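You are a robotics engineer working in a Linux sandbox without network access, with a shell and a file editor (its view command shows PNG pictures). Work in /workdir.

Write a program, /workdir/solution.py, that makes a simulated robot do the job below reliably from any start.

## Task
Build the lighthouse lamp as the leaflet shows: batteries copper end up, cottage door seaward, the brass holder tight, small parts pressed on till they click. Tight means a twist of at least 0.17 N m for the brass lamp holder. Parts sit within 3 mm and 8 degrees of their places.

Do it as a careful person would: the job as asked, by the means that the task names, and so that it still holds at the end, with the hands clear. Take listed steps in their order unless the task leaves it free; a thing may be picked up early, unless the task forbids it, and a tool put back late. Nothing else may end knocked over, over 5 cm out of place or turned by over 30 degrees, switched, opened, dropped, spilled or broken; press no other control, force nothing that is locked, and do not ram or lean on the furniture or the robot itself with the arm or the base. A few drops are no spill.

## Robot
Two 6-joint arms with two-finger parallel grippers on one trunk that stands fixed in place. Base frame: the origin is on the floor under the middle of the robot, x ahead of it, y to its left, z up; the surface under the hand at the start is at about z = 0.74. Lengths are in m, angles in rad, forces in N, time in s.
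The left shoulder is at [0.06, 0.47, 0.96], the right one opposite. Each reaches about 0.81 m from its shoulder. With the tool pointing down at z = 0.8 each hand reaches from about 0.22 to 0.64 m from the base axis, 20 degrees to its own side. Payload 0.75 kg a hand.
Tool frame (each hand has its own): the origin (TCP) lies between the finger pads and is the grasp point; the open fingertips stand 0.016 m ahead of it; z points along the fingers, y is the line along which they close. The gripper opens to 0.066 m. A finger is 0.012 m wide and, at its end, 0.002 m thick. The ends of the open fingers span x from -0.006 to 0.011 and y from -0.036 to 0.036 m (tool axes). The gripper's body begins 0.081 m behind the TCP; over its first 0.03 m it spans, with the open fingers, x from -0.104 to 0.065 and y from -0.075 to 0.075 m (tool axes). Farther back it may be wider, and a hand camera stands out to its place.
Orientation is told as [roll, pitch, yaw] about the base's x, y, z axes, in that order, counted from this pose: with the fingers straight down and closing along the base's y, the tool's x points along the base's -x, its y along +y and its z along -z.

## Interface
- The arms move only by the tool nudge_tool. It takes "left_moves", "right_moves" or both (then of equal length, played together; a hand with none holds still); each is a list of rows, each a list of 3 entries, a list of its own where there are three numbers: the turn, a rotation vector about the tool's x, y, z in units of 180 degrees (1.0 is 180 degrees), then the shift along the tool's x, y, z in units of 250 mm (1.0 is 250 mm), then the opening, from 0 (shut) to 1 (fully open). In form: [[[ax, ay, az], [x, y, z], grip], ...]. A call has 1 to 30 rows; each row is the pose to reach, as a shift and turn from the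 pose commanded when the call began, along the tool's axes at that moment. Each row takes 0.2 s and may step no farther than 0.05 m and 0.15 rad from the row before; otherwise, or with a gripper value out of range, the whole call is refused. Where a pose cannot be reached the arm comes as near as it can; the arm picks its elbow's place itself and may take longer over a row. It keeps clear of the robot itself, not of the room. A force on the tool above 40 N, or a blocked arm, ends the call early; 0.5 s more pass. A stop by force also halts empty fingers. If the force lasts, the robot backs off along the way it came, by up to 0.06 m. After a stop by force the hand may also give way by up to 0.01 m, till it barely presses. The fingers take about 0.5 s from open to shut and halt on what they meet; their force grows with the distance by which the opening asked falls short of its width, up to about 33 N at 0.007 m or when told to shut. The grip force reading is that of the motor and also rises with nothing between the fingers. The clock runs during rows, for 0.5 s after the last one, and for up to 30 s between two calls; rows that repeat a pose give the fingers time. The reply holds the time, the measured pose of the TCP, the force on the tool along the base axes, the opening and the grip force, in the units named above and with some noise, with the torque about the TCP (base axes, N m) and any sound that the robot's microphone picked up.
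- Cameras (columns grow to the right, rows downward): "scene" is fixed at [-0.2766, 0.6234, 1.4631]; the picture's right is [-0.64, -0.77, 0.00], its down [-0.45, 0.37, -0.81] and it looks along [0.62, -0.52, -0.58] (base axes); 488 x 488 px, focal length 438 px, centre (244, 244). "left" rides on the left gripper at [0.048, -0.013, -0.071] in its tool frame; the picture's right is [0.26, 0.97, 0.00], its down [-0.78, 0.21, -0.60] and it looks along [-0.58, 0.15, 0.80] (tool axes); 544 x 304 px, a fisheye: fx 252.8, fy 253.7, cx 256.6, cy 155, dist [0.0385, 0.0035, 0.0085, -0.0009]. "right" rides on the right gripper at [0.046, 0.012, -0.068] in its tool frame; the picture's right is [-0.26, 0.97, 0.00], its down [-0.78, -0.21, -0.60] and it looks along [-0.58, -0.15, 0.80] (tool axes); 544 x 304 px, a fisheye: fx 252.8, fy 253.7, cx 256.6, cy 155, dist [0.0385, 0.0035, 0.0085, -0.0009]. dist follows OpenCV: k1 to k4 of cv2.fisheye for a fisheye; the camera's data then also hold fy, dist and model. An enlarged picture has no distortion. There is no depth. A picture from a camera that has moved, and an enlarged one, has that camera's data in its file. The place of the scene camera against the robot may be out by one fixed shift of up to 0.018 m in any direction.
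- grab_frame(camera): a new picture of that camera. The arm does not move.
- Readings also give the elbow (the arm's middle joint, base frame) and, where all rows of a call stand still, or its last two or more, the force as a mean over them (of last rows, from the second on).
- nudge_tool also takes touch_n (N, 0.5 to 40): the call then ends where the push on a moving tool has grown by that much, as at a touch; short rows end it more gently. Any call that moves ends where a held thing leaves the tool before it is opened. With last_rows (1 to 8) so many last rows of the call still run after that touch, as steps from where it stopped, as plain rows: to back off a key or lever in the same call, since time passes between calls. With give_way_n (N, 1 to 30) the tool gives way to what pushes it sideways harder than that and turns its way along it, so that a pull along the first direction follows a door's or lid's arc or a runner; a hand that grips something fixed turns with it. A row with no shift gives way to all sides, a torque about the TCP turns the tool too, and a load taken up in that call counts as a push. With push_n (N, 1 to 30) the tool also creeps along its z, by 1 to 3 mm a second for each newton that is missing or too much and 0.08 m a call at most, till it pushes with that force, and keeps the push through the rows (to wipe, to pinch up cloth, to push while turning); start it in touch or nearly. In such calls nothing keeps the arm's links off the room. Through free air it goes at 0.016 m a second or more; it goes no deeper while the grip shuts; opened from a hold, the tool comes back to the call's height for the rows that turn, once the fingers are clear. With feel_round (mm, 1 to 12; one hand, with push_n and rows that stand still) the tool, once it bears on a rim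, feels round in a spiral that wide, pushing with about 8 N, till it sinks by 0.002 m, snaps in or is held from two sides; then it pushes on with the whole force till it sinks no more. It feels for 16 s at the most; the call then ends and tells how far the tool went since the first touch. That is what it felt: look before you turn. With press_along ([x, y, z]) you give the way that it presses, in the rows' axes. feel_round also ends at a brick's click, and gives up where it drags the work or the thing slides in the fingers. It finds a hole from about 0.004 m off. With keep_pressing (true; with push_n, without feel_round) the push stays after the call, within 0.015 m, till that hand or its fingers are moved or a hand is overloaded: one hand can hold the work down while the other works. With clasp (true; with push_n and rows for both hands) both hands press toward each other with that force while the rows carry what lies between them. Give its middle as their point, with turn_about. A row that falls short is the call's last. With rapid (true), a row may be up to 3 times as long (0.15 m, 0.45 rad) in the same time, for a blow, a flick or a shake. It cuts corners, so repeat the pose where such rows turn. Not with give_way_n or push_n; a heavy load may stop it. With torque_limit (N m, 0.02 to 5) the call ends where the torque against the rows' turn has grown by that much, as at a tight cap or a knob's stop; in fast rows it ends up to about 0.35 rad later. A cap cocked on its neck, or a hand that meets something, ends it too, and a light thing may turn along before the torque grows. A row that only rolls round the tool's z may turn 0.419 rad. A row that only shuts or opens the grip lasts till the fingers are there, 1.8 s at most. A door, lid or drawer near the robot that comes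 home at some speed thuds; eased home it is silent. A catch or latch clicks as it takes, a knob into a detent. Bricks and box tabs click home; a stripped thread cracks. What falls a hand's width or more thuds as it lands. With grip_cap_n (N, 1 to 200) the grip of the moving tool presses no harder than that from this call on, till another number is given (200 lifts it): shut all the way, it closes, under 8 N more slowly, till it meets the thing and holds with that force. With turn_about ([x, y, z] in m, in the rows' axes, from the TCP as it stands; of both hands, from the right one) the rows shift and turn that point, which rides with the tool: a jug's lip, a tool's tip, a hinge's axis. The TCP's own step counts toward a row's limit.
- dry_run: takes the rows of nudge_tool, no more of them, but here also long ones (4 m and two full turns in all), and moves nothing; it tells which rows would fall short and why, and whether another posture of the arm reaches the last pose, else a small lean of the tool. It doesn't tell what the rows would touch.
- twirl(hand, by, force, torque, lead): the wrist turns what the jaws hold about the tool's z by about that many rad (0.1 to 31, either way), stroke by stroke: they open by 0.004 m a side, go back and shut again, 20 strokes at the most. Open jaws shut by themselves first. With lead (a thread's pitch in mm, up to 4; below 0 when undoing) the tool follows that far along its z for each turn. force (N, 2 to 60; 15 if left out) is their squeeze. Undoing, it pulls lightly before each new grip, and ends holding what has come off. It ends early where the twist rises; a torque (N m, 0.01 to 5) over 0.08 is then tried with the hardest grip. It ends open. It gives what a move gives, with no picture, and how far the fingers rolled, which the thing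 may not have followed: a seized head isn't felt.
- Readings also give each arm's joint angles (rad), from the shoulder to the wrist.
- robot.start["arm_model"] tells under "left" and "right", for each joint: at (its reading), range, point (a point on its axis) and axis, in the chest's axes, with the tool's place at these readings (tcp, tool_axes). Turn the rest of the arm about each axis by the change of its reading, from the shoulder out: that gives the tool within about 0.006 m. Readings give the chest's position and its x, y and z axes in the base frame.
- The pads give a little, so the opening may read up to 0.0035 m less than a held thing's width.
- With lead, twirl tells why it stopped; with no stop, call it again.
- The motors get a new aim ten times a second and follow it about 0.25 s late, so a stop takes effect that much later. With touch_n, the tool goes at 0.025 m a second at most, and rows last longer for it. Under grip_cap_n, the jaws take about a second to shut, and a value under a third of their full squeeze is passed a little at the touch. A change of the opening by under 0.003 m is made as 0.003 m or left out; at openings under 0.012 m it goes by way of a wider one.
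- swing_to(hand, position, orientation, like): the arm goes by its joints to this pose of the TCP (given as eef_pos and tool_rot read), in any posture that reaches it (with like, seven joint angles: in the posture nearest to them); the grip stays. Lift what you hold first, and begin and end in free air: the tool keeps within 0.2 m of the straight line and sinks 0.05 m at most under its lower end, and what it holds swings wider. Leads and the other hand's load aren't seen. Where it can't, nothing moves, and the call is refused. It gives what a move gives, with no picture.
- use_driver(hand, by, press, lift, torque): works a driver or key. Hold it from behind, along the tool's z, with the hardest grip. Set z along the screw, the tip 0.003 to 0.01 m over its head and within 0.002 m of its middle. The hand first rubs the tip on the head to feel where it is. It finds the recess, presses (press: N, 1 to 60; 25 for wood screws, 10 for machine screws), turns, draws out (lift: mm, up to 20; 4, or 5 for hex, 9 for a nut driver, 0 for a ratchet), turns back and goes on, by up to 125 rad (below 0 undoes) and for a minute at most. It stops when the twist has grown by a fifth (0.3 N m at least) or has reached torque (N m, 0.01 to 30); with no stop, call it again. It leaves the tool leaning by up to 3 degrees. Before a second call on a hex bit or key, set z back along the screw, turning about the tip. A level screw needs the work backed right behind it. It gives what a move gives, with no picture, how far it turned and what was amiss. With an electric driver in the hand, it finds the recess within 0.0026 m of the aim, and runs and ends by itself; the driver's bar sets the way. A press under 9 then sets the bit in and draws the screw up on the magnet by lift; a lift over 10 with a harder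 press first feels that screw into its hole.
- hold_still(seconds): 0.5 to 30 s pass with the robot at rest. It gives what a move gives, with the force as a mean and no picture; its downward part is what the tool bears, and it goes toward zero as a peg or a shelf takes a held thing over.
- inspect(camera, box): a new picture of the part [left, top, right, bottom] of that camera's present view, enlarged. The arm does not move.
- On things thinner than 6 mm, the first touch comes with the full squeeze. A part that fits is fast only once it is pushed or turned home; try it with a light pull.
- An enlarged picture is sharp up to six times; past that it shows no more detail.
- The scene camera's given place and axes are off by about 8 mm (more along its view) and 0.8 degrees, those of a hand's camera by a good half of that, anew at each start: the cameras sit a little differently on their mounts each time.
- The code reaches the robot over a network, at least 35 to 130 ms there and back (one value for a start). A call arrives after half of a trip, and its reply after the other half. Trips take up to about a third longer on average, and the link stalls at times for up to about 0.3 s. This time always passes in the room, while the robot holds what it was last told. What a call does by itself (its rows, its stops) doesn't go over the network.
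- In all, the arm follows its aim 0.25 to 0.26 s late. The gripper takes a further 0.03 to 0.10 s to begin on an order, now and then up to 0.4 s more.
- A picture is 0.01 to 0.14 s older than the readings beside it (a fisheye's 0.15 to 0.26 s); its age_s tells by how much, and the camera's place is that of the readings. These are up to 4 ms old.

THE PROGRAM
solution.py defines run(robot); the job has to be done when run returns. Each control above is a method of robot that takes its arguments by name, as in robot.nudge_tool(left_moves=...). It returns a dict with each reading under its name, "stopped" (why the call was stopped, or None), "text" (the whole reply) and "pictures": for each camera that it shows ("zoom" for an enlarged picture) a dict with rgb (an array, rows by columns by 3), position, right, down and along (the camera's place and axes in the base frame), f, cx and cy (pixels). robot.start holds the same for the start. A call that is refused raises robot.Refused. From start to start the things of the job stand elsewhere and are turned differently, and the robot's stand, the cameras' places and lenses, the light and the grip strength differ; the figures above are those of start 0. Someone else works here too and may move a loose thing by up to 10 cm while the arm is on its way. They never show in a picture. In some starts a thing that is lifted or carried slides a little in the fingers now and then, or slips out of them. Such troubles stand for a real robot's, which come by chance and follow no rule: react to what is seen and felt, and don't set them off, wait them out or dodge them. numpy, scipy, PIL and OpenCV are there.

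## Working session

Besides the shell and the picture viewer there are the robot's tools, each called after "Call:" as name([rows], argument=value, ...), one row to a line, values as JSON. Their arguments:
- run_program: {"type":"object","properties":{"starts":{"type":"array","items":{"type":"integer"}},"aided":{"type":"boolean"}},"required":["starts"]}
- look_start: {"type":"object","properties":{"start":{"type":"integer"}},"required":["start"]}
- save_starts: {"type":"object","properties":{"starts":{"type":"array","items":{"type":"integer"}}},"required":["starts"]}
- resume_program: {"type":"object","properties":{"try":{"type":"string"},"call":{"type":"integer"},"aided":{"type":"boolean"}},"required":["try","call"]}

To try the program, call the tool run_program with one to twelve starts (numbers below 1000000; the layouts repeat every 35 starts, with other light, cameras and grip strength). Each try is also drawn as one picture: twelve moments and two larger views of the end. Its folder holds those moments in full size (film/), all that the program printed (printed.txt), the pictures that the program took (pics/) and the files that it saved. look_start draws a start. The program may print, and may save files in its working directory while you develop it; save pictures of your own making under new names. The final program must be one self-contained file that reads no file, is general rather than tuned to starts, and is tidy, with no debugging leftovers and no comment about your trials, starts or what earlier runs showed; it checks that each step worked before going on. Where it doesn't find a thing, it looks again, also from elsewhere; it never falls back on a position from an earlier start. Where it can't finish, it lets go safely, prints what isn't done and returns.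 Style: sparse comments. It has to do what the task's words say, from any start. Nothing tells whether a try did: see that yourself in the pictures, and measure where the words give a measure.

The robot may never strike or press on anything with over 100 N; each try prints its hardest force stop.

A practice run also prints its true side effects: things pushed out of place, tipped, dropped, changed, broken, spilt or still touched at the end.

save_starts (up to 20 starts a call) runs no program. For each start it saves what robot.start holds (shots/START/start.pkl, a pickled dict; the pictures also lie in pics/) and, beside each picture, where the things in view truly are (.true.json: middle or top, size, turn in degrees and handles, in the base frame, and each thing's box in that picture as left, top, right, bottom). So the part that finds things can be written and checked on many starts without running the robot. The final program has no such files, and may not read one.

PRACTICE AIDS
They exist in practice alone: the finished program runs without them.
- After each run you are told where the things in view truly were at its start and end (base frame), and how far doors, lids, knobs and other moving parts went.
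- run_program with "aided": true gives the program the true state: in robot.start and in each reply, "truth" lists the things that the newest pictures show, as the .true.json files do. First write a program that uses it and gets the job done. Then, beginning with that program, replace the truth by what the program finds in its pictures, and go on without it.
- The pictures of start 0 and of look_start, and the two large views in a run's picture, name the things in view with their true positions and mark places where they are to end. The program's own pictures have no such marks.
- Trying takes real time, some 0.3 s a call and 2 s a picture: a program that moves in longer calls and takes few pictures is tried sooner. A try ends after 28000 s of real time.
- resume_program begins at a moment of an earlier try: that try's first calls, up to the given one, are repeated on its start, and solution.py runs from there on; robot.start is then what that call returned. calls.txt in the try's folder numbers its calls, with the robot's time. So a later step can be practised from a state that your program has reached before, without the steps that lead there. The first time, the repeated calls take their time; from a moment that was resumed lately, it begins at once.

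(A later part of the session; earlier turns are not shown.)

```bash
cd /workdir; wc -l src/*.py tools/*.py; cat src/a_geo.py src/c_parts.py
```

```text
   109 src/a_geo.py
    99 src/b_mesh.py
   169 src/c_parts.py
   168 src/d_view.py
   218 src/e_arm.py
    87 src/f_see.py
   103 src/g_room.py
   128 src/h_plan.py
   209 src/i_survey.py
   174 src/j_hands.py
   197 src/k_job.py
    24 tools/cam.py
    98 tools/dev.py
    37 tools/hooks.py
    60 tools/live.py
    18 tools/main.py
    12 tools/mont.py
    11 tools/raw.py
    15 tools/show.py
     8 tools/sub.py
    76 tools/xlib.py
  2020 total
"""Builds the lighthouse lamp of the leaflet with two soft arms, guided by their hand cameras."""
import itertools
import math
import re

import cv2
import numpy as np
from scipy.optimize import least_squares
from scipy.spatial.transform import Rotation
from scipy.stats import theilslopes

TABLE = 0.74
UP = np.array([0.0, 0.0, 1.0])
DOWN_TOOL = np.diag([-1.0, 1.0, -1.0])
MM = 0.001


class Trouble(Exception):
    """A step that did not work out and may be tried again."""


# ---------------------------------------------------------------- geometry

def norm(v):
    return float(np.linalg.norm(v))


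def unit(v):
    return np.asarray(v, float) / max(norm(v), 1e-12)


def wrap(a):
    return (a + math.pi) % (2 * math.pi) - math.pi


def rot(v):
    return cv2.Rodrigues(np.asarray(v, float))[0]


def rotvec(R):
    return Rotation.from_matrix(R).as_rotvec()


def rot_about(axis, a):
    R, i, j = np.zeros(np.shape(a) + (3, 3)), (axis + 1) % 3, (axis + 2) % 3
    R[..., axis, axis] = 1
    R[..., i, i] = R[..., j, j] = np.cos(a)
    R[..., j, i], R[..., i, j] = np.sin(a), -np.sin(a)
    return R


def rot_y(a):
    return rot_about(1, a)


def rot_z(a):
    return rot_about(2, a)


def angle(a, b):
    return math.acos(np.clip(unit(a) @ unit(b), -1, 1))


def turn_onto(a, b):
    """The shortest turn that takes direction a to direction b."""
    return rot(unit(np.cross(a, b)) * angle(a, b))


def pose(p=(0, 0, 0), R=np.eye(3)):
    T = np.zeros(np.broadcast_shapes(np.shape(p)[:-1], np.shape(R)[:-2]) + (4, 4))
    T[..., :3, 3], T[..., :3, :3], T[..., 3, 3] = p, R, 1
    return T


def spin(a):
    return pose(R=rot_z(a))


def inv(T):
    R = np.swapaxes(T[..., :3, :3], -1, -2)
    return pose(-(R @ T[..., :3, 3:])[..., 0], R)


def apply(T, P):
    return np.asarray(P, float) @ T[:3, :3].T + T[:3, 3]


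def shifted(T, d):
    return pose(T[..., :3, 3] + d, T[..., :3, :3])


def moved(T, step):
    """T shifted by step[:3] and turned about its own origin by step[3:]."""
    return pose(T[:3, 3] + step[:3], rot(step[3:]) @ rot(rotvec(T[:3, :3])))


def gap(A, B):
    """The step that takes pose B to pose A."""
    return np.concatenate([A[:3, 3] - B[:3, 3], rotvec(A[:3, :3] @ B[:3, :3].T)])


def between(A, B, count):
    return np.array([moved(B, gap(A, B) * k / count) for k in reversed(range(count))])


def yaw_of(T):
    return math.atan2(T[1, 0], T[0, 0])


# ---------------------------------------------------------------- the kit

def finger_mesh(width):
    mesh = Mesh()
    for side in (1, -1):
        rings = []
        for x0, x1, y0, y1, z in ((-24, 25, 6, 29, -47), (-15.8, 16.8, 4, 20.35, -25), (-1.05, 8.9, -0.07, 1.58, 16.1)):
            a, b = sorted(side * (width / MM / 2 + y) for y in (y0, y1))
            rings.append(np.array([[x1, a, z], [x1, b, z], [x0, b, z], [x0, a, z]]) * MM)
        mesh.loft([np.tile(rings[0].mean(0), (4, 1)), *rings, np.tile(rings[-1].mean(0), (4, 1))], "black")
    return mesh.done()


def circle(x, y, r, z):
    t = np.linspace(0, 2 * math.pi, 25)
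    return np.c_[x + r * np.cos(t), y + r * np.sin(t), np.full(25, z)]


ROD, CELLS, BUOY_PEG, BOAT_PEG = (18, 56), (24.15, -46), (-46, 12), (-43, -50)


def base_mesh():
    mesh = Mesh().block([0, 0, 2.5, 65.4, 102.5, 2.5, 67.4, 104.5, 4.5, 67.4, 104.5, 18.9, 67.3, 104.4, 19.4,
                         66.5, 103.6, 21.1, 64.4, 101.5, 22, 0, 0, 22], ["sand"] * 4 + ["land"] * 3)
    mesh.lathe([0, 21.9, 34.6, 21.9, 34.6, 27, 24.1, 27, 24.1, 31.8, 0, 31.8], "stone", ROD)
    mesh.lathe([0, 31.7, 2.8, 31.7, 2.8, 159.4, 1.8, 160.4, 0, 160.4], "brass", ROD, 16)
    mesh.block([0, 0, 21.9, 20.45, 34.4, 21.9, 20.45, 34.4, 38, 0, 0, 38], "black", CELLS)
    for k in (-22, 0, 22):
        mesh.line(circle(CELLS[0], CELLS[1] + k, 7.57, 38))
    for peg in (BUOY_PEG, BOAT_PEG):
        mesh.lathe([0, 21.9, 2.65, 21.9, 2.65, 28.8, 0, 28.8], "brass", peg, 12)
    y = np.linspace(-101, 101, 61)
    mesh.line(np.c_[-21.5 - 2.05 * np.sin(y * math.pi / 35), y, np.full(61, 22)])
    mesh.line(np.c_[-28.55 - 1.64 * np.cos(y * math.pi / 26.25 - 0.32), y, np.full(61, 22)])
    return mesh.done(0.9)


def ring_mesh(r, paint):
    return Mesh().lathe([8, 6, r - 4.2, 6, r - 4.2, 0, r, 0, r - 2, 22, r - 6.5, 22, r - 6.5, 26, r - 8.5, 28, 8, 28, 8, 6], paint).done()


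def cottage_mesh():
    return Mesh().block([34.7, 20.7, 0, 39, 25, 0, 39, 25, 58.6, 34.7, 20.7, 58.6, 34.7, 20.7, 0], ["white"] * 3 + ["any"]).done()


def roof_mesh():
    mesh = Mesh().block([0, 0, 0, 34, 20, 0, 34, 20, 7.3, 43, 27.9, 7.3, 43, 27.9, 15.3, 43, 8, 29.4, 0, 0, 29.4], "slate")
    return mesh.lathe([0, 29.3, 2.85, 29.3, 2.85, 37, 0, 37], "brass", n=12).done(0.5)


def dome_mesh():
    mesh = Mesh().lathe([0, 0, 15.5, 0, 17.3, 2, 17.3, 7, 25.1, 7, 25.1, 16, 17, 25, 6.8, 30, 0, 30], "red")
    return mesh.lathe([0, 29.9, 3, 29.9, 3, 37.2, 2.2, 38, 0, 38], "brass", n=12).done()


def holder_mesh():
    mesh = lathe([3, 0, 9, 0, 9, 9, 11.8, 9, 11.8, 22, 5.6, 22, 4.4, 20.8, 4.4, 13, 3, 13, 3, 0], "brass")
    mesh.rough = 0.0004
    return mesh


def boat_mesh():
    half = np.array([[30.5, 1], [17, 9], [0, 11.4], [-17, 9], [-30.5, 1]])
    plans = [np.c_[np.vstack([half, -half]) * k, np.full(10, z)] * MM for k, z in ((0, 0), (0.79, 0), (1, 14.2), (0, 14.2))]
    return Mesh().loft(plans, "blue").block([0, 0, 14.1, 8.7, 6.8, 14.1, 8.7, 6.8, 20.8, 0, 0, 20.8], "white").done()


def rack_mesh():
    mesh = Mesh().block([0, 0, 0, 89, 24.5, 0, 89, 24.5, 14.5, 0, 0, 14.5], "any")
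    for x, r in ((-65, 7.5), (-21.5, 7.5), (22, 7.5), (65, 4.7)):
        mesh.lathe([r, 14.5, r, 14.6, 0, 14.6], "hole", (x, 0), 16)
    return mesh.done()


def lathe(profile, paints):
    return Mesh().lathe(profile, paints, n=24).done()


def leaflet_mesh():
    z = np.arange(0, 265, 11)
    rings = [np.array([[0.58 * h + x, y, h] for x, y in ((12, -213), (12, 213), (-3, 213), (-3, -213))]) * MM for h in z]
    return Mesh().loft([rings[0] * (1, 0, 1), *rings, rings[-1] * (1, 0, 1)], "any").done()


class Kind:
    """A sort of part: its shape, the paint it is spotted by, the height and width of its grip in mm,
    and the tilts at which it rests on the table. turns counts the turns about its axis that look alike, 0 for any."""

    def __init__(self, name, mesh, paint, grip=(0, 0), tilts=(0,), turns=0, count=1):
        self.name, self.mesh, self.paint, self.turns, self.count = name, mesh, paint, turns, count
        self.tilts, self.size = np.radians(tilts), mesh.V.max(0)
        self.grip, self.width = UP * grip[0] * MM, grip[1] * MM

    def resting(self, xy, tilt, yaw):
        R = rot_z(yaw) @ rot_y(tilt)
        return pose([*(xy[:2] - (R @ self.mesh.middle)[:2]), TABLE - (self.mesh.V @ R[2]).min()], R)

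    def yaws(self, tilt):
        """The turns about the vertical that look different."""
        return np.arange(0, 2 * math.pi / (1 if tilt else self.turns), math.pi / 12) if tilt or self.turns else [0.0]


BASE, LEAFLET = base_mesh(), leaflet_mesh()
KINDS = {kind.name: kind for kind in [
    Kind("battery", lathe([0, 0, 7, 0, 7, 33, 7, 48.3, 2.4, 48.3, 2.4, 50, 0, 50], ["navy"] * 2 + ["copper"] * 2 + ["any"] * 2),
         "navy", (33, 14), (0, 90), count=3),
    Kind("buoy", lathe([0, 9, 3.4, 9, 3.4, 1.25, 4.65, 0, 10, 0, 10, 11, 4, 26, 3, 30, 0, 30], "yellow"), "brass", (7, 20), (0, 90, 110)),
    Kind("boat", boat_mesh(), "navy", (13, 22), turns=2),
    Kind("cottage", cottage_mesh(), "white", (45, 50), turns=2),
    Kind("roof", roof_mesh(), "slate", (13, 56), turns=2),
    Kind("chimney", lathe([0, 9, 3.4, 9, 3.4, 1.2, 4.7, 0, 7.5, 0, 7.5, 18, 6.5, 20, 0, 20], "copper"), "copper", (11, 15), (0, 90)),
    *(Kind(f"ring {2 * r + 1}", ring_mesh(r, paint), paint, (13, 2 * r - 1))
      for r, paint in zip(range(29, 20, -2), itertools.cycle(("white", "red")))),
    Kind("gallery", lathe([4, 0, 21.3, 0, 28.1, 7, 28.1, 19, 23.5, 19, 21.7, 17, 21.7, 12, 4, 12, 4, 0], "black"), "black", (14, 56)),
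    Kind("holder", holder_mesh(), "brass", (16, 24)),
    Kind("bulb", lathe([0, 0, 3, 0, 4, 1, 4, 8, 8, 8, 8, 17.8, 8, 23.7, 5.3, 28.5, 2.3, 29.8, 0, 29.8], ["any"] * 3 + ["white"] * 2 + ["cream"] * 4),
         "white", (17, 16), (90,)),
    Kind("glass", lathe([17.8, 0, 21.1, 0, 21.1, 4, 21.1, 50, 21.1, 54, 17.8, 54, 17.8, 50, 17.8, 4, 17.8, 0],
                        ["black", "black", "glass", "black", "black", "black", "glass", "black"]), "black", (42, 42)),
    Kind("dome", dome_mesh(), "red", (13, 50)),
    Kind("finial", lathe([0, 9, 3.4, 9, 3.4, 1.2, 4.7, 0, 7, 0, 7, 10.8, 5.5, 15.1, 0.9, 20.5, 0, 20.5], "brass"), "brass", (8, 14), (0, 90)),
    Kind("rack", rack_mesh(), "hole", turns=1)]}


# What tells the two ends of a part apart: the mark's middle and normal, a plain spot beside it, and the half turn that hides it.
MARKS = {"cottage": ((0, -0.025, 0.016), (0, -1, 0), (0.016, -0.025, 0.012), spin(math.pi)),
         "chimney": ((0, 0, 0), (0, 0, -1), (0, 0.0058, 0), pose([0, 0, 0.02], rot_y(math.pi)))}


class Thing:
    def __init__(self, kind, T, quality=0.0):
        self.kind, self.mesh, self.T, self.quality = kind, kind.mesh, T, quality
        self.ends_known = kind.name not in MARKS

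    @property
    def middle(self):
        return apply(self.T, self.mesh.middle)

    @property
    def tilt(self):
        return angle(self.T[:3, 2], UP)


class Seat:
    """A part's place on the base, in mm, and the kind that carries it there. entry is the length of its close fit.
    A fit without a lead-in is started at a slant: above 0 for a plug, below 0 for a sleeve.
    For a part that clicks, crown is the opening at which the fingertips bear on its top, and the height of that."""

    def __init__(self, name, xy, z, entry, on=None, yaw=0.0, slant=0.0, crown=None):
        self.kind, self.T = KINDS[name], pose(np.array([*xy, z]) * MM, rot_z(yaw))
        self.entry, self.on, self.slant, self.crown = entry * MM, on, slant, crown


SEATS = [
    *(Seat("battery", (CELLS[0], CELLS[1] + k), 22, 16, slant=0.14) for k in (22, 0, -22)),
    Seat("buoy", BUOY_PEG, 22, 7, crown=(9, 24.7)),
    Seat("boat", BOAT_PEG, 22, 7, yaw=math.pi / 2, crown=(5, 20.8)),
    Seat("cottage", CELLS, 22, 16, yaw=-math.pi / 2, slant=-0.06),
    Seat("roof", CELLS, 73.3, 7.3, "cottage", yaw=-math.pi / 2, slant=0.06),
    Seat("chimney", CELLS, 102.7, 7.6, "roof", crown=(5, 20)),
    *(Seat(f"ring {59 - 4 * k}", ROD, 27 + 22 * k, 6, f"ring {63 - 4 * k}") for k in range(5)),
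    Seat("gallery", ROD, 137, 23.4),
    Seat("holder", ROD, 149, 11.4),
    Seat("bulb", ROD, 163, 8, "holder", crown=(10, 28.6)),
    Seat("glass", ROD, 149, 7, "gallery"),
    Seat("dome", ROD, 196, 7, "glass"),
    Seat("finial", ROD, 226, 8, "dome", crown=(6, 18))]
```

```bash
cd /workdir; cat src/e_arm.py src/k_job.py
```

```text
# ---------------------------------------------------------------- arms

OPEN = 0.066
LOW = np.array([-2.4, -1.72, 0.42, -2.1, 0.2, -2.9])
HIGH = np.array([2.4, 1.15, 2.95, 2.1, 2.1, 2.9])
SAG = np.array([0, 2.75, 2.35, 5, 5, 0]) * 1e-3
PLAY = np.array([2.2, 3.6, 2.9, 2.2, 2.8, 2.5]) * 1e-3
DEAD_BAND = np.array([1.2, 2.0, 3.0, 2.5, 2.5, 2.5]) * 1e-3
STIFFNESS = np.array([150.0, 300, 320, 45, 100, 20])


def read_pose(reply, hand):
    return pose(reply[hand + "_eef_pos"], Rotation.from_euler("xyz", reply[hand + "_tool_rot"]).as_matrix() @ DOWN_TOOL)


class Arm:
    """One arm. Poses are true ones: the motors' readings with the joints' offsets put right."""

    def __init__(self, robot, hand, sounds):
        self.robot, self.hand, self.side = robot, hand, 1 if hand == "left" else -1
        self.shoulder = np.array([0.06, 0.47 * self.side, 0.96])
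        self.offsets, self.bias, self.way = np.zeros(6), np.zeros(6), np.zeros(6)
        self.reply, self.opening, self.sounds = robot.start, OPEN, sounds
        self.held = self.hold = self.wood = None
        self.command, self.synced = read_pose(robot.start, hand), False
        self.told_mount = inv(self.command) @ camera_pose(robot.start["pictures"][hand])
        self.lens, self.mount = robot.start["pictures"][hand], self.told_mount

    def links(self, q):
        upper = rot_z(q[..., 0]) @ rot_y(q[..., 1])
        fore = upper @ rot_y(q[..., 2])
        R = fore @ rot_z(q[..., 3]) @ rot_y(q[..., 4]) @ rot_z(q[..., 5])
        elbow = self.shoulder + upper @ (0.06, 0, 0.3)
        wrist = elbow + 0.3 * fore[..., 2]
        return elbow, wrist, pose(wrist + 0.1997 * R[..., 2], R)

    def forward(self, q):
        return self.links(q)[2]

    def inverse(self, T):
        """Joint angles for tool poses; a pose out of reach gives a stretched elbow."""
        w = T[..., :3, 3] - 0.1997 * T[..., :3, 2] - self.shoulder
        a, b, kink = math.hypot(0.06, 0.3), 0.3, math.atan2(0.06, 0.3)
        d = np.linalg.norm(w, axis=-1)
        q0 = np.arctan2(w[..., 1], w[..., 0])
        q1 = np.arccos(w[..., 2] / d) - np.arccos(np.clip((a * a + d * d - b * b) / (2 * a * d), -1, 1)) - kink
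        q2 = math.pi - np.arccos(np.clip((a * a + b * b - d * d) / (2 * a * b), -1, 1)) + kink
        M = rot_y(-q1 - q2) @ rot_z(-q0) @ T[..., :3, :3]
        return np.stack([q0, q1, q2, np.arctan2(M[..., 1, 2], M[..., 0, 2]), np.arccos(np.clip(M[..., 2, 2], -1, 1)),
                         np.arctan2(M[..., 2, 1], -M[..., 2, 0])], -1)

    def room(self, q):
        """How far the joints are from their nearest limit."""
        return np.minimum(q - self.offsets - LOW, HIGH - q + self.offsets).min(-1)

    def off_body(self, q, points):
        """How far points of the hand keep from the robot's stand, as the robot itself reckons it."""
        T = self.forward(q - self.offsets)
        if T[..., 0, 3].min(initial=1) > 0.38:
            return 1.0
        x, y, z = np.moveaxis(T[..., :3, :3] @ points.T + T[..., :3, 3:], -2, 0)
        column = np.maximum(np.hypot(x - self.shoulder[0], y - self.shoulder[1]) - 0.118, z - 1.03)
        return np.minimum(np.maximum(x - 0.191, z - 0.84), column).min(-1)

    def tucked(self, q):
        """The arm drawn in and up, facing the same way."""
        return np.array([q[0], -0.35, 1.95, *q[3:]])

    def jacobian(self, q):
        return np.array([gap(self.forward(q + 1e-5 * e), self.forward(q)) for e in np.eye(6)]).T / 1e-5

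    @property
    def joints(self):
        return self.inverse(read_pose(self.reply, self.hand)) + self.offsets

    @property
    def tool(self):
        return self.forward(self.joints)

    @property
    def width(self):
        return self.reply[self.hand + "_gripper_width"]

    @property
    def force(self):
        return np.array(self.reply.get(self.hand + "_mean force", self.reply[self.hand + "_force"]))

    def lead(self, q, way):
        """How far the command has to be ahead of joints that move this way, for weight and friction."""
        elbow, wrist, T = self.links(q)
        forearm = unit(wrist - elbow)
        across = np.array([-math.sin(q[0]), math.cos(q[0]), 0])
        hand = np.cross(0.71 * T[:3, 2], -UP)
        lower = hand + np.cross(12.4 * (wrist - elbow), -UP)
        whole = lower + np.cross(21.2 * (elbow - self.shoulder), -UP)
        weight = np.array([0, whole @ across, lower @ across, hand @ forearm, hand @ unit(np.cross(forearm, T[:3, 2])), 0])
        return way * (PLAY + 0.48 * SAG * np.abs(weight)) - SAG * weight

    def call(self, name, **options):
        try:
            reply = getattr(self.robot, name)(**options)
        except self.robot.Refused as refusal:
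            raise Trouble(f"the {self.hand} arm refused a move: {refusal}") from None
        self.sounds.extend(re.findall("[a-z]+", " ".join(re.findall("heard:(.*)", reply["text"]))))
        if name != "inspect":
            self.reply = reply
        return reply

    def send(self, commands, **options):
        """Plays commanded poses, with rows put in where they are too far apart."""
        rows = []
        for A, B in zip([self.command, *commands], commands):
            step = gap(B, A)
            rows += list(between(A, B, max(1, math.ceil(norm(step[:3]) / 0.048), math.ceil(norm(step[3:]) / 0.145))))
        for k in range(0, len(rows), 30):
            steps = [inv(self.command) @ T for T in rows[k:k + 30]]
            moves = [[(rotvec(T[:3, :3]) / math.pi).tolist(), (T[:3, 3] / 0.25).tolist(), self.opening / OPEN] for T in steps]
            self.call("nudge_tool", **{self.hand + "_moves": moves}, **options)
            self.command = rows[k:k + 30][-1]
            if self.reply["stopped"] or "out of reach" in self.reply["text"]:
                self.lose_command()
                return False
        return True

    def lose_command(self):
        self.synced = False
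        self.command = self.forward(self.joints - self.offsets + self.lead(self.joints, 0))

    def sync(self):
        """Makes the commanded pose known again; for free air only."""
        if not self.synced:
            self.command = self.forward(self.joints - self.offsets + self.lead(self.joints, 0))
            turn = Rotation.from_matrix(self.command[:3, :3] @ DOWN_TOOL).as_euler("xyz")
            self.call("swing_to", hand=self.hand, position=self.command[:3, 3].tolist(), orientation=turn.tolist(),
                      like=list(self.reply[self.hand + "_joint angles"]))
            self.synced, self.bias = not self.reply["stopped"], np.zeros(6)

    def give(self, q, force, torque=0.0):
        """How far the joints yield to a force downward and a twist about the vertical."""
        return self.jacobian(q).T @ np.array([0, 0, -force, 0, 0, torque]) / STIFFNESS

    def follow(self, path, learn=True, force=0.0):
        """Runs through joint angles, one row each, with the command leading by what the joints will trail."""
        last, push = self.joints, self.give(path[-1], force)
        commands, far = [], np.abs(path[-1] - last).max() > 0.3
        for q in path + push:
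            self.way = np.where(np.abs(q - last) > DEAD_BAND, np.sign(q - last), self.way)
            commands.append(self.forward(q - self.offsets + self.lead(q, self.way) + self.bias * (not far)))
            last = np.where((q - last) * self.way > 0, q, last)
        if not self.send(commands + commands[-1:] * 3) or norm(gap(self.tool, self.forward(path[-1]))[:3]) > 0.03:
            self.lose_command()
            raise Trouble(f"the {self.hand} arm was held up")
        if learn and not force:
            self.bias = self.bias * (not far) + (0.6 if far else 0.35) * np.clip(path[-1] - self.joints, -0.012, 0.012)

    def line(self, T, step=0.02, learn=True, force=0.0):
        """Moves straight to T, by so much a row."""
        change = gap(T, self.tool)
        count = max(1, math.ceil(norm(change[:3]) / step), math.ceil(norm(change[3:]) / 0.13))
        path = self.inverse(between(self.tool, T, count))
        if self.room(path).min() < -0.14 or np.abs(np.diff(path, axis=0, prepend=[self.joints])).max() > 0.7:
            raise Trouble(f"the {self.hand} arm cannot reach")
        self.follow(path, learn, force)

    def settle(self, T, within=0.0006, tries=4):
        for _ in range(tries):
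            if norm(self.tool[:3, 3] - T[:3, 3]) < within:
                break
            self.line(T)

    def sink(self, T, radius):
        """Goes down to T with a light push, while the wrist takes the tool round in small circles."""
        t = np.linspace(0, 1, 19)[1:]
        path = self.inverse(shifted(T, np.outer(np.maximum(1 - 2.5 * t, 0), UP) * (self.tool[2, 3] - T[2, 3])))
        circles = np.c_[np.cos(16 * t), np.sin(16 * t), 0 * t] * radius * np.minimum(4 * np.minimum(t, 1 - t), 1)[:, None]
        path[:, 3:] += circles @ np.linalg.inv(self.jacobian(path[-1])[[0, 1, 5], 3:]).T
        self.follow(path, force=1.5)

    def press(self, T, force, torque=0.0):
        """Leans on what the tool touches at T."""
        q = self.inverse(T)
        push = self.give(q, force, torque)
        self.way = np.clip(push / PLAY, -1, 1)
        command = self.forward(q - self.offsets + self.lead(q, self.way) + push)
        return self.send([*between(self.command, command, 3), command, command])

    def swing(self, start, goal):
        """The joint angles on the way from start to goal, about a row apart."""
        ends = self.forward(np.linspace(start, goal, 9))
        shift = np.linalg.norm(np.diff(ends[:, :3, 3], axis=0), axis=1).max()
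        turn = np.linalg.norm(np.diff(ends[:, :3, :3], axis=0), axis=(1, 2)).max() / math.sqrt(2)
        return np.linspace(start, goal, math.ceil(8 * max(shift / 0.042, turn / 0.13) + 1e-6) + 1)[1:]

    def fingers(self, opening, **options):
        self.opening = min(max(opening, 0.0), OPEN)
        self.send([self.command] * 2, **options)

    def look(self, target=None, radius=1.0):
        """An enlarged picture round a point, or a wide one, with the camera's true pose."""
        centre, half = np.array([256.0, 140.0]), 140.0
        if target is not None:
            v = apply(inv(self.tool @ self.mount), target)
            off = angle(v, UP)
            centre = np.array([self.lens["cx"], self.lens["cy"]]) + self.lens["f"] * off * (1 + 0.04 * off * off) * unit(v[:2])
            half = np.clip(self.lens["f"] * radius / norm(v), 42, 140)
        centre = np.clip(centre, 10, (534, 294))
        box = np.clip([*(centre - half), *(centre + half)], 0, (544, 304, 544, 304))
        picture = self.call("inspect", camera=self.hand, box=box.tolist())["pictures"]["zoom"]
        view = View(picture)
        view.arm, view.width, view.read = self, self.width, self.inverse(view.T @ inv(self.told_mount))
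        return self.aim(view)

    def aim(self, view):
        view.tool = self.forward(view.read + self.offsets)
        view.T, view.blockers = view.tool @ self.mount, [(finger_mesh(view.width), view.tool)]
        return view


# ---------------------------------------------------------------- the job

def slanted(tool, foot, way, slant, along, up):
    """The tool's pose when the part in it leans toward a level direction about its foot, and is shifted that way and up."""
    return pose(foot + way * along + UP * up, rot(np.cross(UP, way) * slant)) @ shifted(tool, -foot)


def levelled(T, nominal):
    """The nominal pose with the place and the turn about the vertical that T has."""
    return pose([*T[:2, 3], nominal[2, 3]], rot_z(yaw_of(T)))


class Builder(Hands):
    def clicked(self):
        return [sound for sound in self.sounds if sound in ("snap", "click", "pop")][-1:] in (["snap"], ["click"])

    def carrier(self, seat):
        return next((other for other in self.built if other.kind.name == seat.on), None)

    def goal(self, seat):
        under = self.carrier(seat)
        return self.built[under].T @ inv(under.T) @ seat.T if under else self.base @ seat.T

    def shift_base(self, T):
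        change = levelled(T, self.base) @ inv(self.base)
        self.base = change @ self.base
        for thing in self.built.values():
            thing.T = change @ thing.T

    def track_base(self, view, spread, reaches):
        """Fits the base with all that is built on it to a picture."""
        lamp = Mesh.joined([(BASE, np.eye(4))] + [(thing.mesh, inv(self.base) @ thing.T) for thing in self.built.values()])
        view.blockers = view.blockers[:1] + [(thing.mesh, thing.T) for thing in [view.arm.held, *self.loose] if thing]
        fit = Fit(view, lamp, self.base, [spread, spread, 0.0004, 0.002, 0.002, 8 * spread], reaches)
        if fit.score > 0.55 and fit.count > 50:
            self.shift_base(fit.T)
        return fit

    def fetch(self, seat):
        """Gets a part for this seat into a hand that can bring it there."""
        goal = self.goal(seat)
        if not any(thing.kind is seat.kind for thing in self.loose):
            self.seek(seat.kind)
        thing = min((thing for thing in self.loose if thing.kind is seat.kind), key=lambda thing: norm(thing.middle - goal[:3, 3]))
        for _ in range(6):
            if not thing.ends_known:
                self.tell_ends(thing)
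            arm, tool, halt = plan(self.arms, self.heights(thing), thing, goal, lambda: self.free_spots(seat.kind))
            self.pick(arm, thing, tool)
            if halt is None:
                return arm
            self.put_down(arm, halt.T, halt.settled.T)
        raise Trouble(f"the {seat.kind.name} does not come into a good grip")

    def take_aim(self, arm, seat, tool):
        """Measures the held part and what is to carry it in one picture; gives the tool's pose for the seat."""
        view, _ = self.check_hold(arm)
        self.track_base(view, 0.001, (12, 6, 3, 3))
        under = self.carrier(seat)
        if under:
            thing = self.built[under]
            view.blockers += [(other.mesh, other.T) for other in self.built.values() if other is not thing]
            fit = Fit(view, thing.mesh, thing.T, [0.0007, 0.0007, 0.0004, 0.003, 0.003, 0.01], (8, 4, 3))
            if fit.score > 0.55 and fit.count > 40:
                thing.T = levelled(fit.T, thing.T)
        return self.tool_for(arm, self.goal(seat), tool)

    def slides(self, arm, seat, tool):
        """The level directions in which a slanted part may be slid into its fit, the roomiest first."""
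        goal, size = self.goal(seat), seat.kind.size
        ways = rot_z(np.arange(8) * math.pi / 4)[:, 0]
        if seat.kind.turns:
            ways = np.array([goal[:3, :3] @ unit([i / size[0], j / size[1], 0]) for i in (1, -1) for j in (1, -1)])
        tools = np.array([slanted(tool, goal[:3, 3], way, seat.slant, -0.003, seat.entry) for way in ways])
        top = seat.kind.mesh.V[seat.kind.mesh.V[:, 2] > 0.6 * size[2]]
        costs = stance_costs(arm, self.heights(), tools, seat.kind.width, 0.01, False)
        costs += 0.01 / np.maximum(self.heights().clearance(tools, apply(arm.hold, top)), 0.001)
        return ways[np.argsort(costs)[:np.isfinite(costs).sum()]]

    def enter(self, arm, seat, tool, attempt):
        """One try at starting the part into its fit. A slanted part dips its low edge in and is slid up against it."""
        foot = self.goal(seat)[:3, 3]
        ways = self.slides(arm, seat, tool)[:4] if seat.slant else []
        if len(ways):
            way, dip = ways[attempt % len(ways)], abs(seat.slant) * seat.kind.size[0]
            for _ in range(3):
                hover = slanted(tool, foot, way, seat.slant, -0.0025, seat.entry + dip + 0.002)
                arm.line(hover, 0.004)
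                if norm((arm.tool - hover)[:2, 3]) < 0.0012:
                    break
            steps = ((1, -2.5, 1.5), (1, -2.5, 0), (1, -2, -0.5), (1, -1, -0.7), (1, 0, -0.9), (1, 1, -1.1), (1, 2, -1.3), (1, 2.5, -1.6),
                     (1, 2.5, -2), (0.9, 1.5, -2.5), (0.6, 1, -3), (0.3, 0.5, -3.5), (0, 0, -4))
            path = [slanted(tool, foot, way, seat.slant * part, along * MM, seat.entry + up * MM) for part, along, up in steps]
            arm.follow(arm.inverse(np.array(path)), force=1.5)
        else:
            aim = shifted(tool, rot_z(2.4 * attempt)[0] * 0.0005 * math.sqrt(attempt))
            for up in (0.003, 0.0025, 0.002, 0.0015):
                arm.line(shifted(aim, UP * (seat.entry + up)), 0.004)
                if norm((arm.tool - aim)[:2, 3]) < 0.0008:
                    break
            arm.sink(shifted(aim, UP * (seat.entry - 0.004)), 0.0013)
        return arm.tool[2, 3] - tool[2, 3] < seat.entry - (0.001 if seat.crown else 0.0022)

    def push_home(self, arm, seat, tool):
        """Lowers a part that is in its fit and presses it; tells whether it is down."""
        def height():
            return arm.tool[2, 3] - tool[2, 3]

        if seat.slant:
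            tool = pose([*arm.tool[:2, 3], tool[2, 3]], tool[:3, :3])
        stalls = 0
        while height() > 0.0045 and stalls < 3:
            before = height()
            if stalls:
                arm.sink(shifted(tool, UP * (before - 0.005)), 0.0006 + 0.0006 * stalls)
            else:
                arm.line(shifted(tool, UP * (before - 0.005)), 0.002, force=1.5)
            stalls += before - height() < 0.002
        for force in (4, 8, 12):
            arm.press(shifted(tool, UP * height()), force)
            if self.clicked() or height() < (0.001 if force > 4 and not seat.crown else -0.002):
                break
        arm.press(arm.tool, 1)
        self.check_hold(arm)
        return self.clicked() or arm.held.T[2, 3] - self.goal(seat)[2, 3] < (0.0045 if seat.crown else 0.0022)

    def insert(self, arm, seat):
        tool, rise = self.bring(arm, self.goal(seat))
        self.track_base(arm.look(self.base[:3, 3], 1.0), 0.004, (16, 8, 4, 3))
        tool = self.tool_for(arm, self.goal(seat), tool)
        self.sounds.clear()
        if rise > seat.entry + 0.03:
            arm.line(shifted(tool, UP * (rise - 0.006)), 0.006)
        for attempt in range(8):
            arm.line(shifted(tool, UP * (seat.entry + 0.012)), 0.012)
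            tool = self.take_aim(arm, seat, tool)
            if self.enter(arm, seat, tool, attempt) and self.push_home(arm, seat, tool):
                return self.leave(arm, seat, rise)
        raise Trouble(f"the {seat.kind.name} does not go in")

    def leave(self, arm, seat, rise):
        tool = arm.tool
        self.built[seat] = thing = self.let_go(arm)
        view = self.look_at(arm, thing)
        fit = Fit(view, thing.mesh, thing.T, [0.002] * 3 + [0.02] * 3, (16, 8, 4, 3))
        thing.T = levelled(alike(thing.kind, fit.T, self.goal(seat)), self.goal(seat))
        arm.line(shifted(tool, UP * rise), 0.015)
        return view, fit

    def stance_over(self, thing, point, opening):
        """The arm and tool pose with the fingertips at a point of a part, as upright as can be and with their edges level."""
        turns = np.radians(np.arange(0, 360, 15))
        leans = np.array([rot_about(0, side) @ rot_y(ahead) for side in np.radians(np.arange(-50, 51, 5)) for ahead in (-0.2, -0.1, 0, 0.1, 0.2)])
        tools = pose(point, rot_z(turns)[:, None] @ leans @ DOWN_TOOL).reshape(-1, 4, 4) @ pose([-0.004, 0, -0.0161])
        costs = np.array([stance_costs(arm, self.heights(thing), tools, opening, 0.025, False) for arm in self.arms]) + 20 * tools[:, 2, 0] ** 2
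        if not np.isfinite(costs.min()):
            raise Trouble(f"the top of the {thing.kind.name} is out of reach")
        k, best = np.unravel_index(costs.argmin(), costs.shape)
        return self.arms[k], tools[best]

    def press_top(self, seat):
        """Presses a part that stands on its peg home with the fingertips."""
        thing, (opening, height) = self.built[seat], np.array(seat.crown) * MM
        arm, tool = self.stance_over(thing, apply(thing.T, UP * height), opening)
        arm.opening = 0.03
        self.travel(arm, arm.inverse(shifted(tool, UP * 0.025)))
        fit = Fit(self.look_at(arm, thing), thing.mesh, shifted(thing.T, UP * 0.002), [0.001, 0.001, 0.002, 0.01, 0.01, 0.01], (24, 12, 6, 3))
        if fit.score < 0.55:
            self.lost = self.built.pop(seat).middle
            raise Trouble(f"the {seat.kind.name} is not on its peg")
        tool = shifted(tool, (fit.T[:3, 3] - thing.T[:3, 3]) * (1, 1, 0) + UP * 0.002)
        arm.fingers(opening)
        arm.line(shifted(tool, UP * 0.009), 0.006)
        arm.settle(shifted(tool, UP * 0.008), 0.001, 2)
        arm.line(shifted(tool, -UP * 0.001), 0.0015, force=1.5)
        for force in range(6, 35, 4):
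            off = arm.tool[:3, 3] - tool[:3, 3]
            if self.clicked() or norm(off[:2]) > 0.005 or not arm.press(shifted(tool, UP * off[2]), force):
                break
        arm.press(arm.tool, 1)
        arm.line(shifted(tool, UP * 0.025), 0.008, learn=False)
        if not self.clicked():
            raise Trouble(f"the {seat.kind.name} has not clicked")

    def fill(self, seat):
        for attempt in range(10):
            try:
                if attempt:
                    self.recover()
                if seat not in self.built:
                    self.insert(self.fetch(seat), seat)
                if seat.crown and not self.clicked():
                    self.press_top(seat)
                return True
            except Trouble as trouble:
                print(f"Trying again: {trouble}.")
        return False
```

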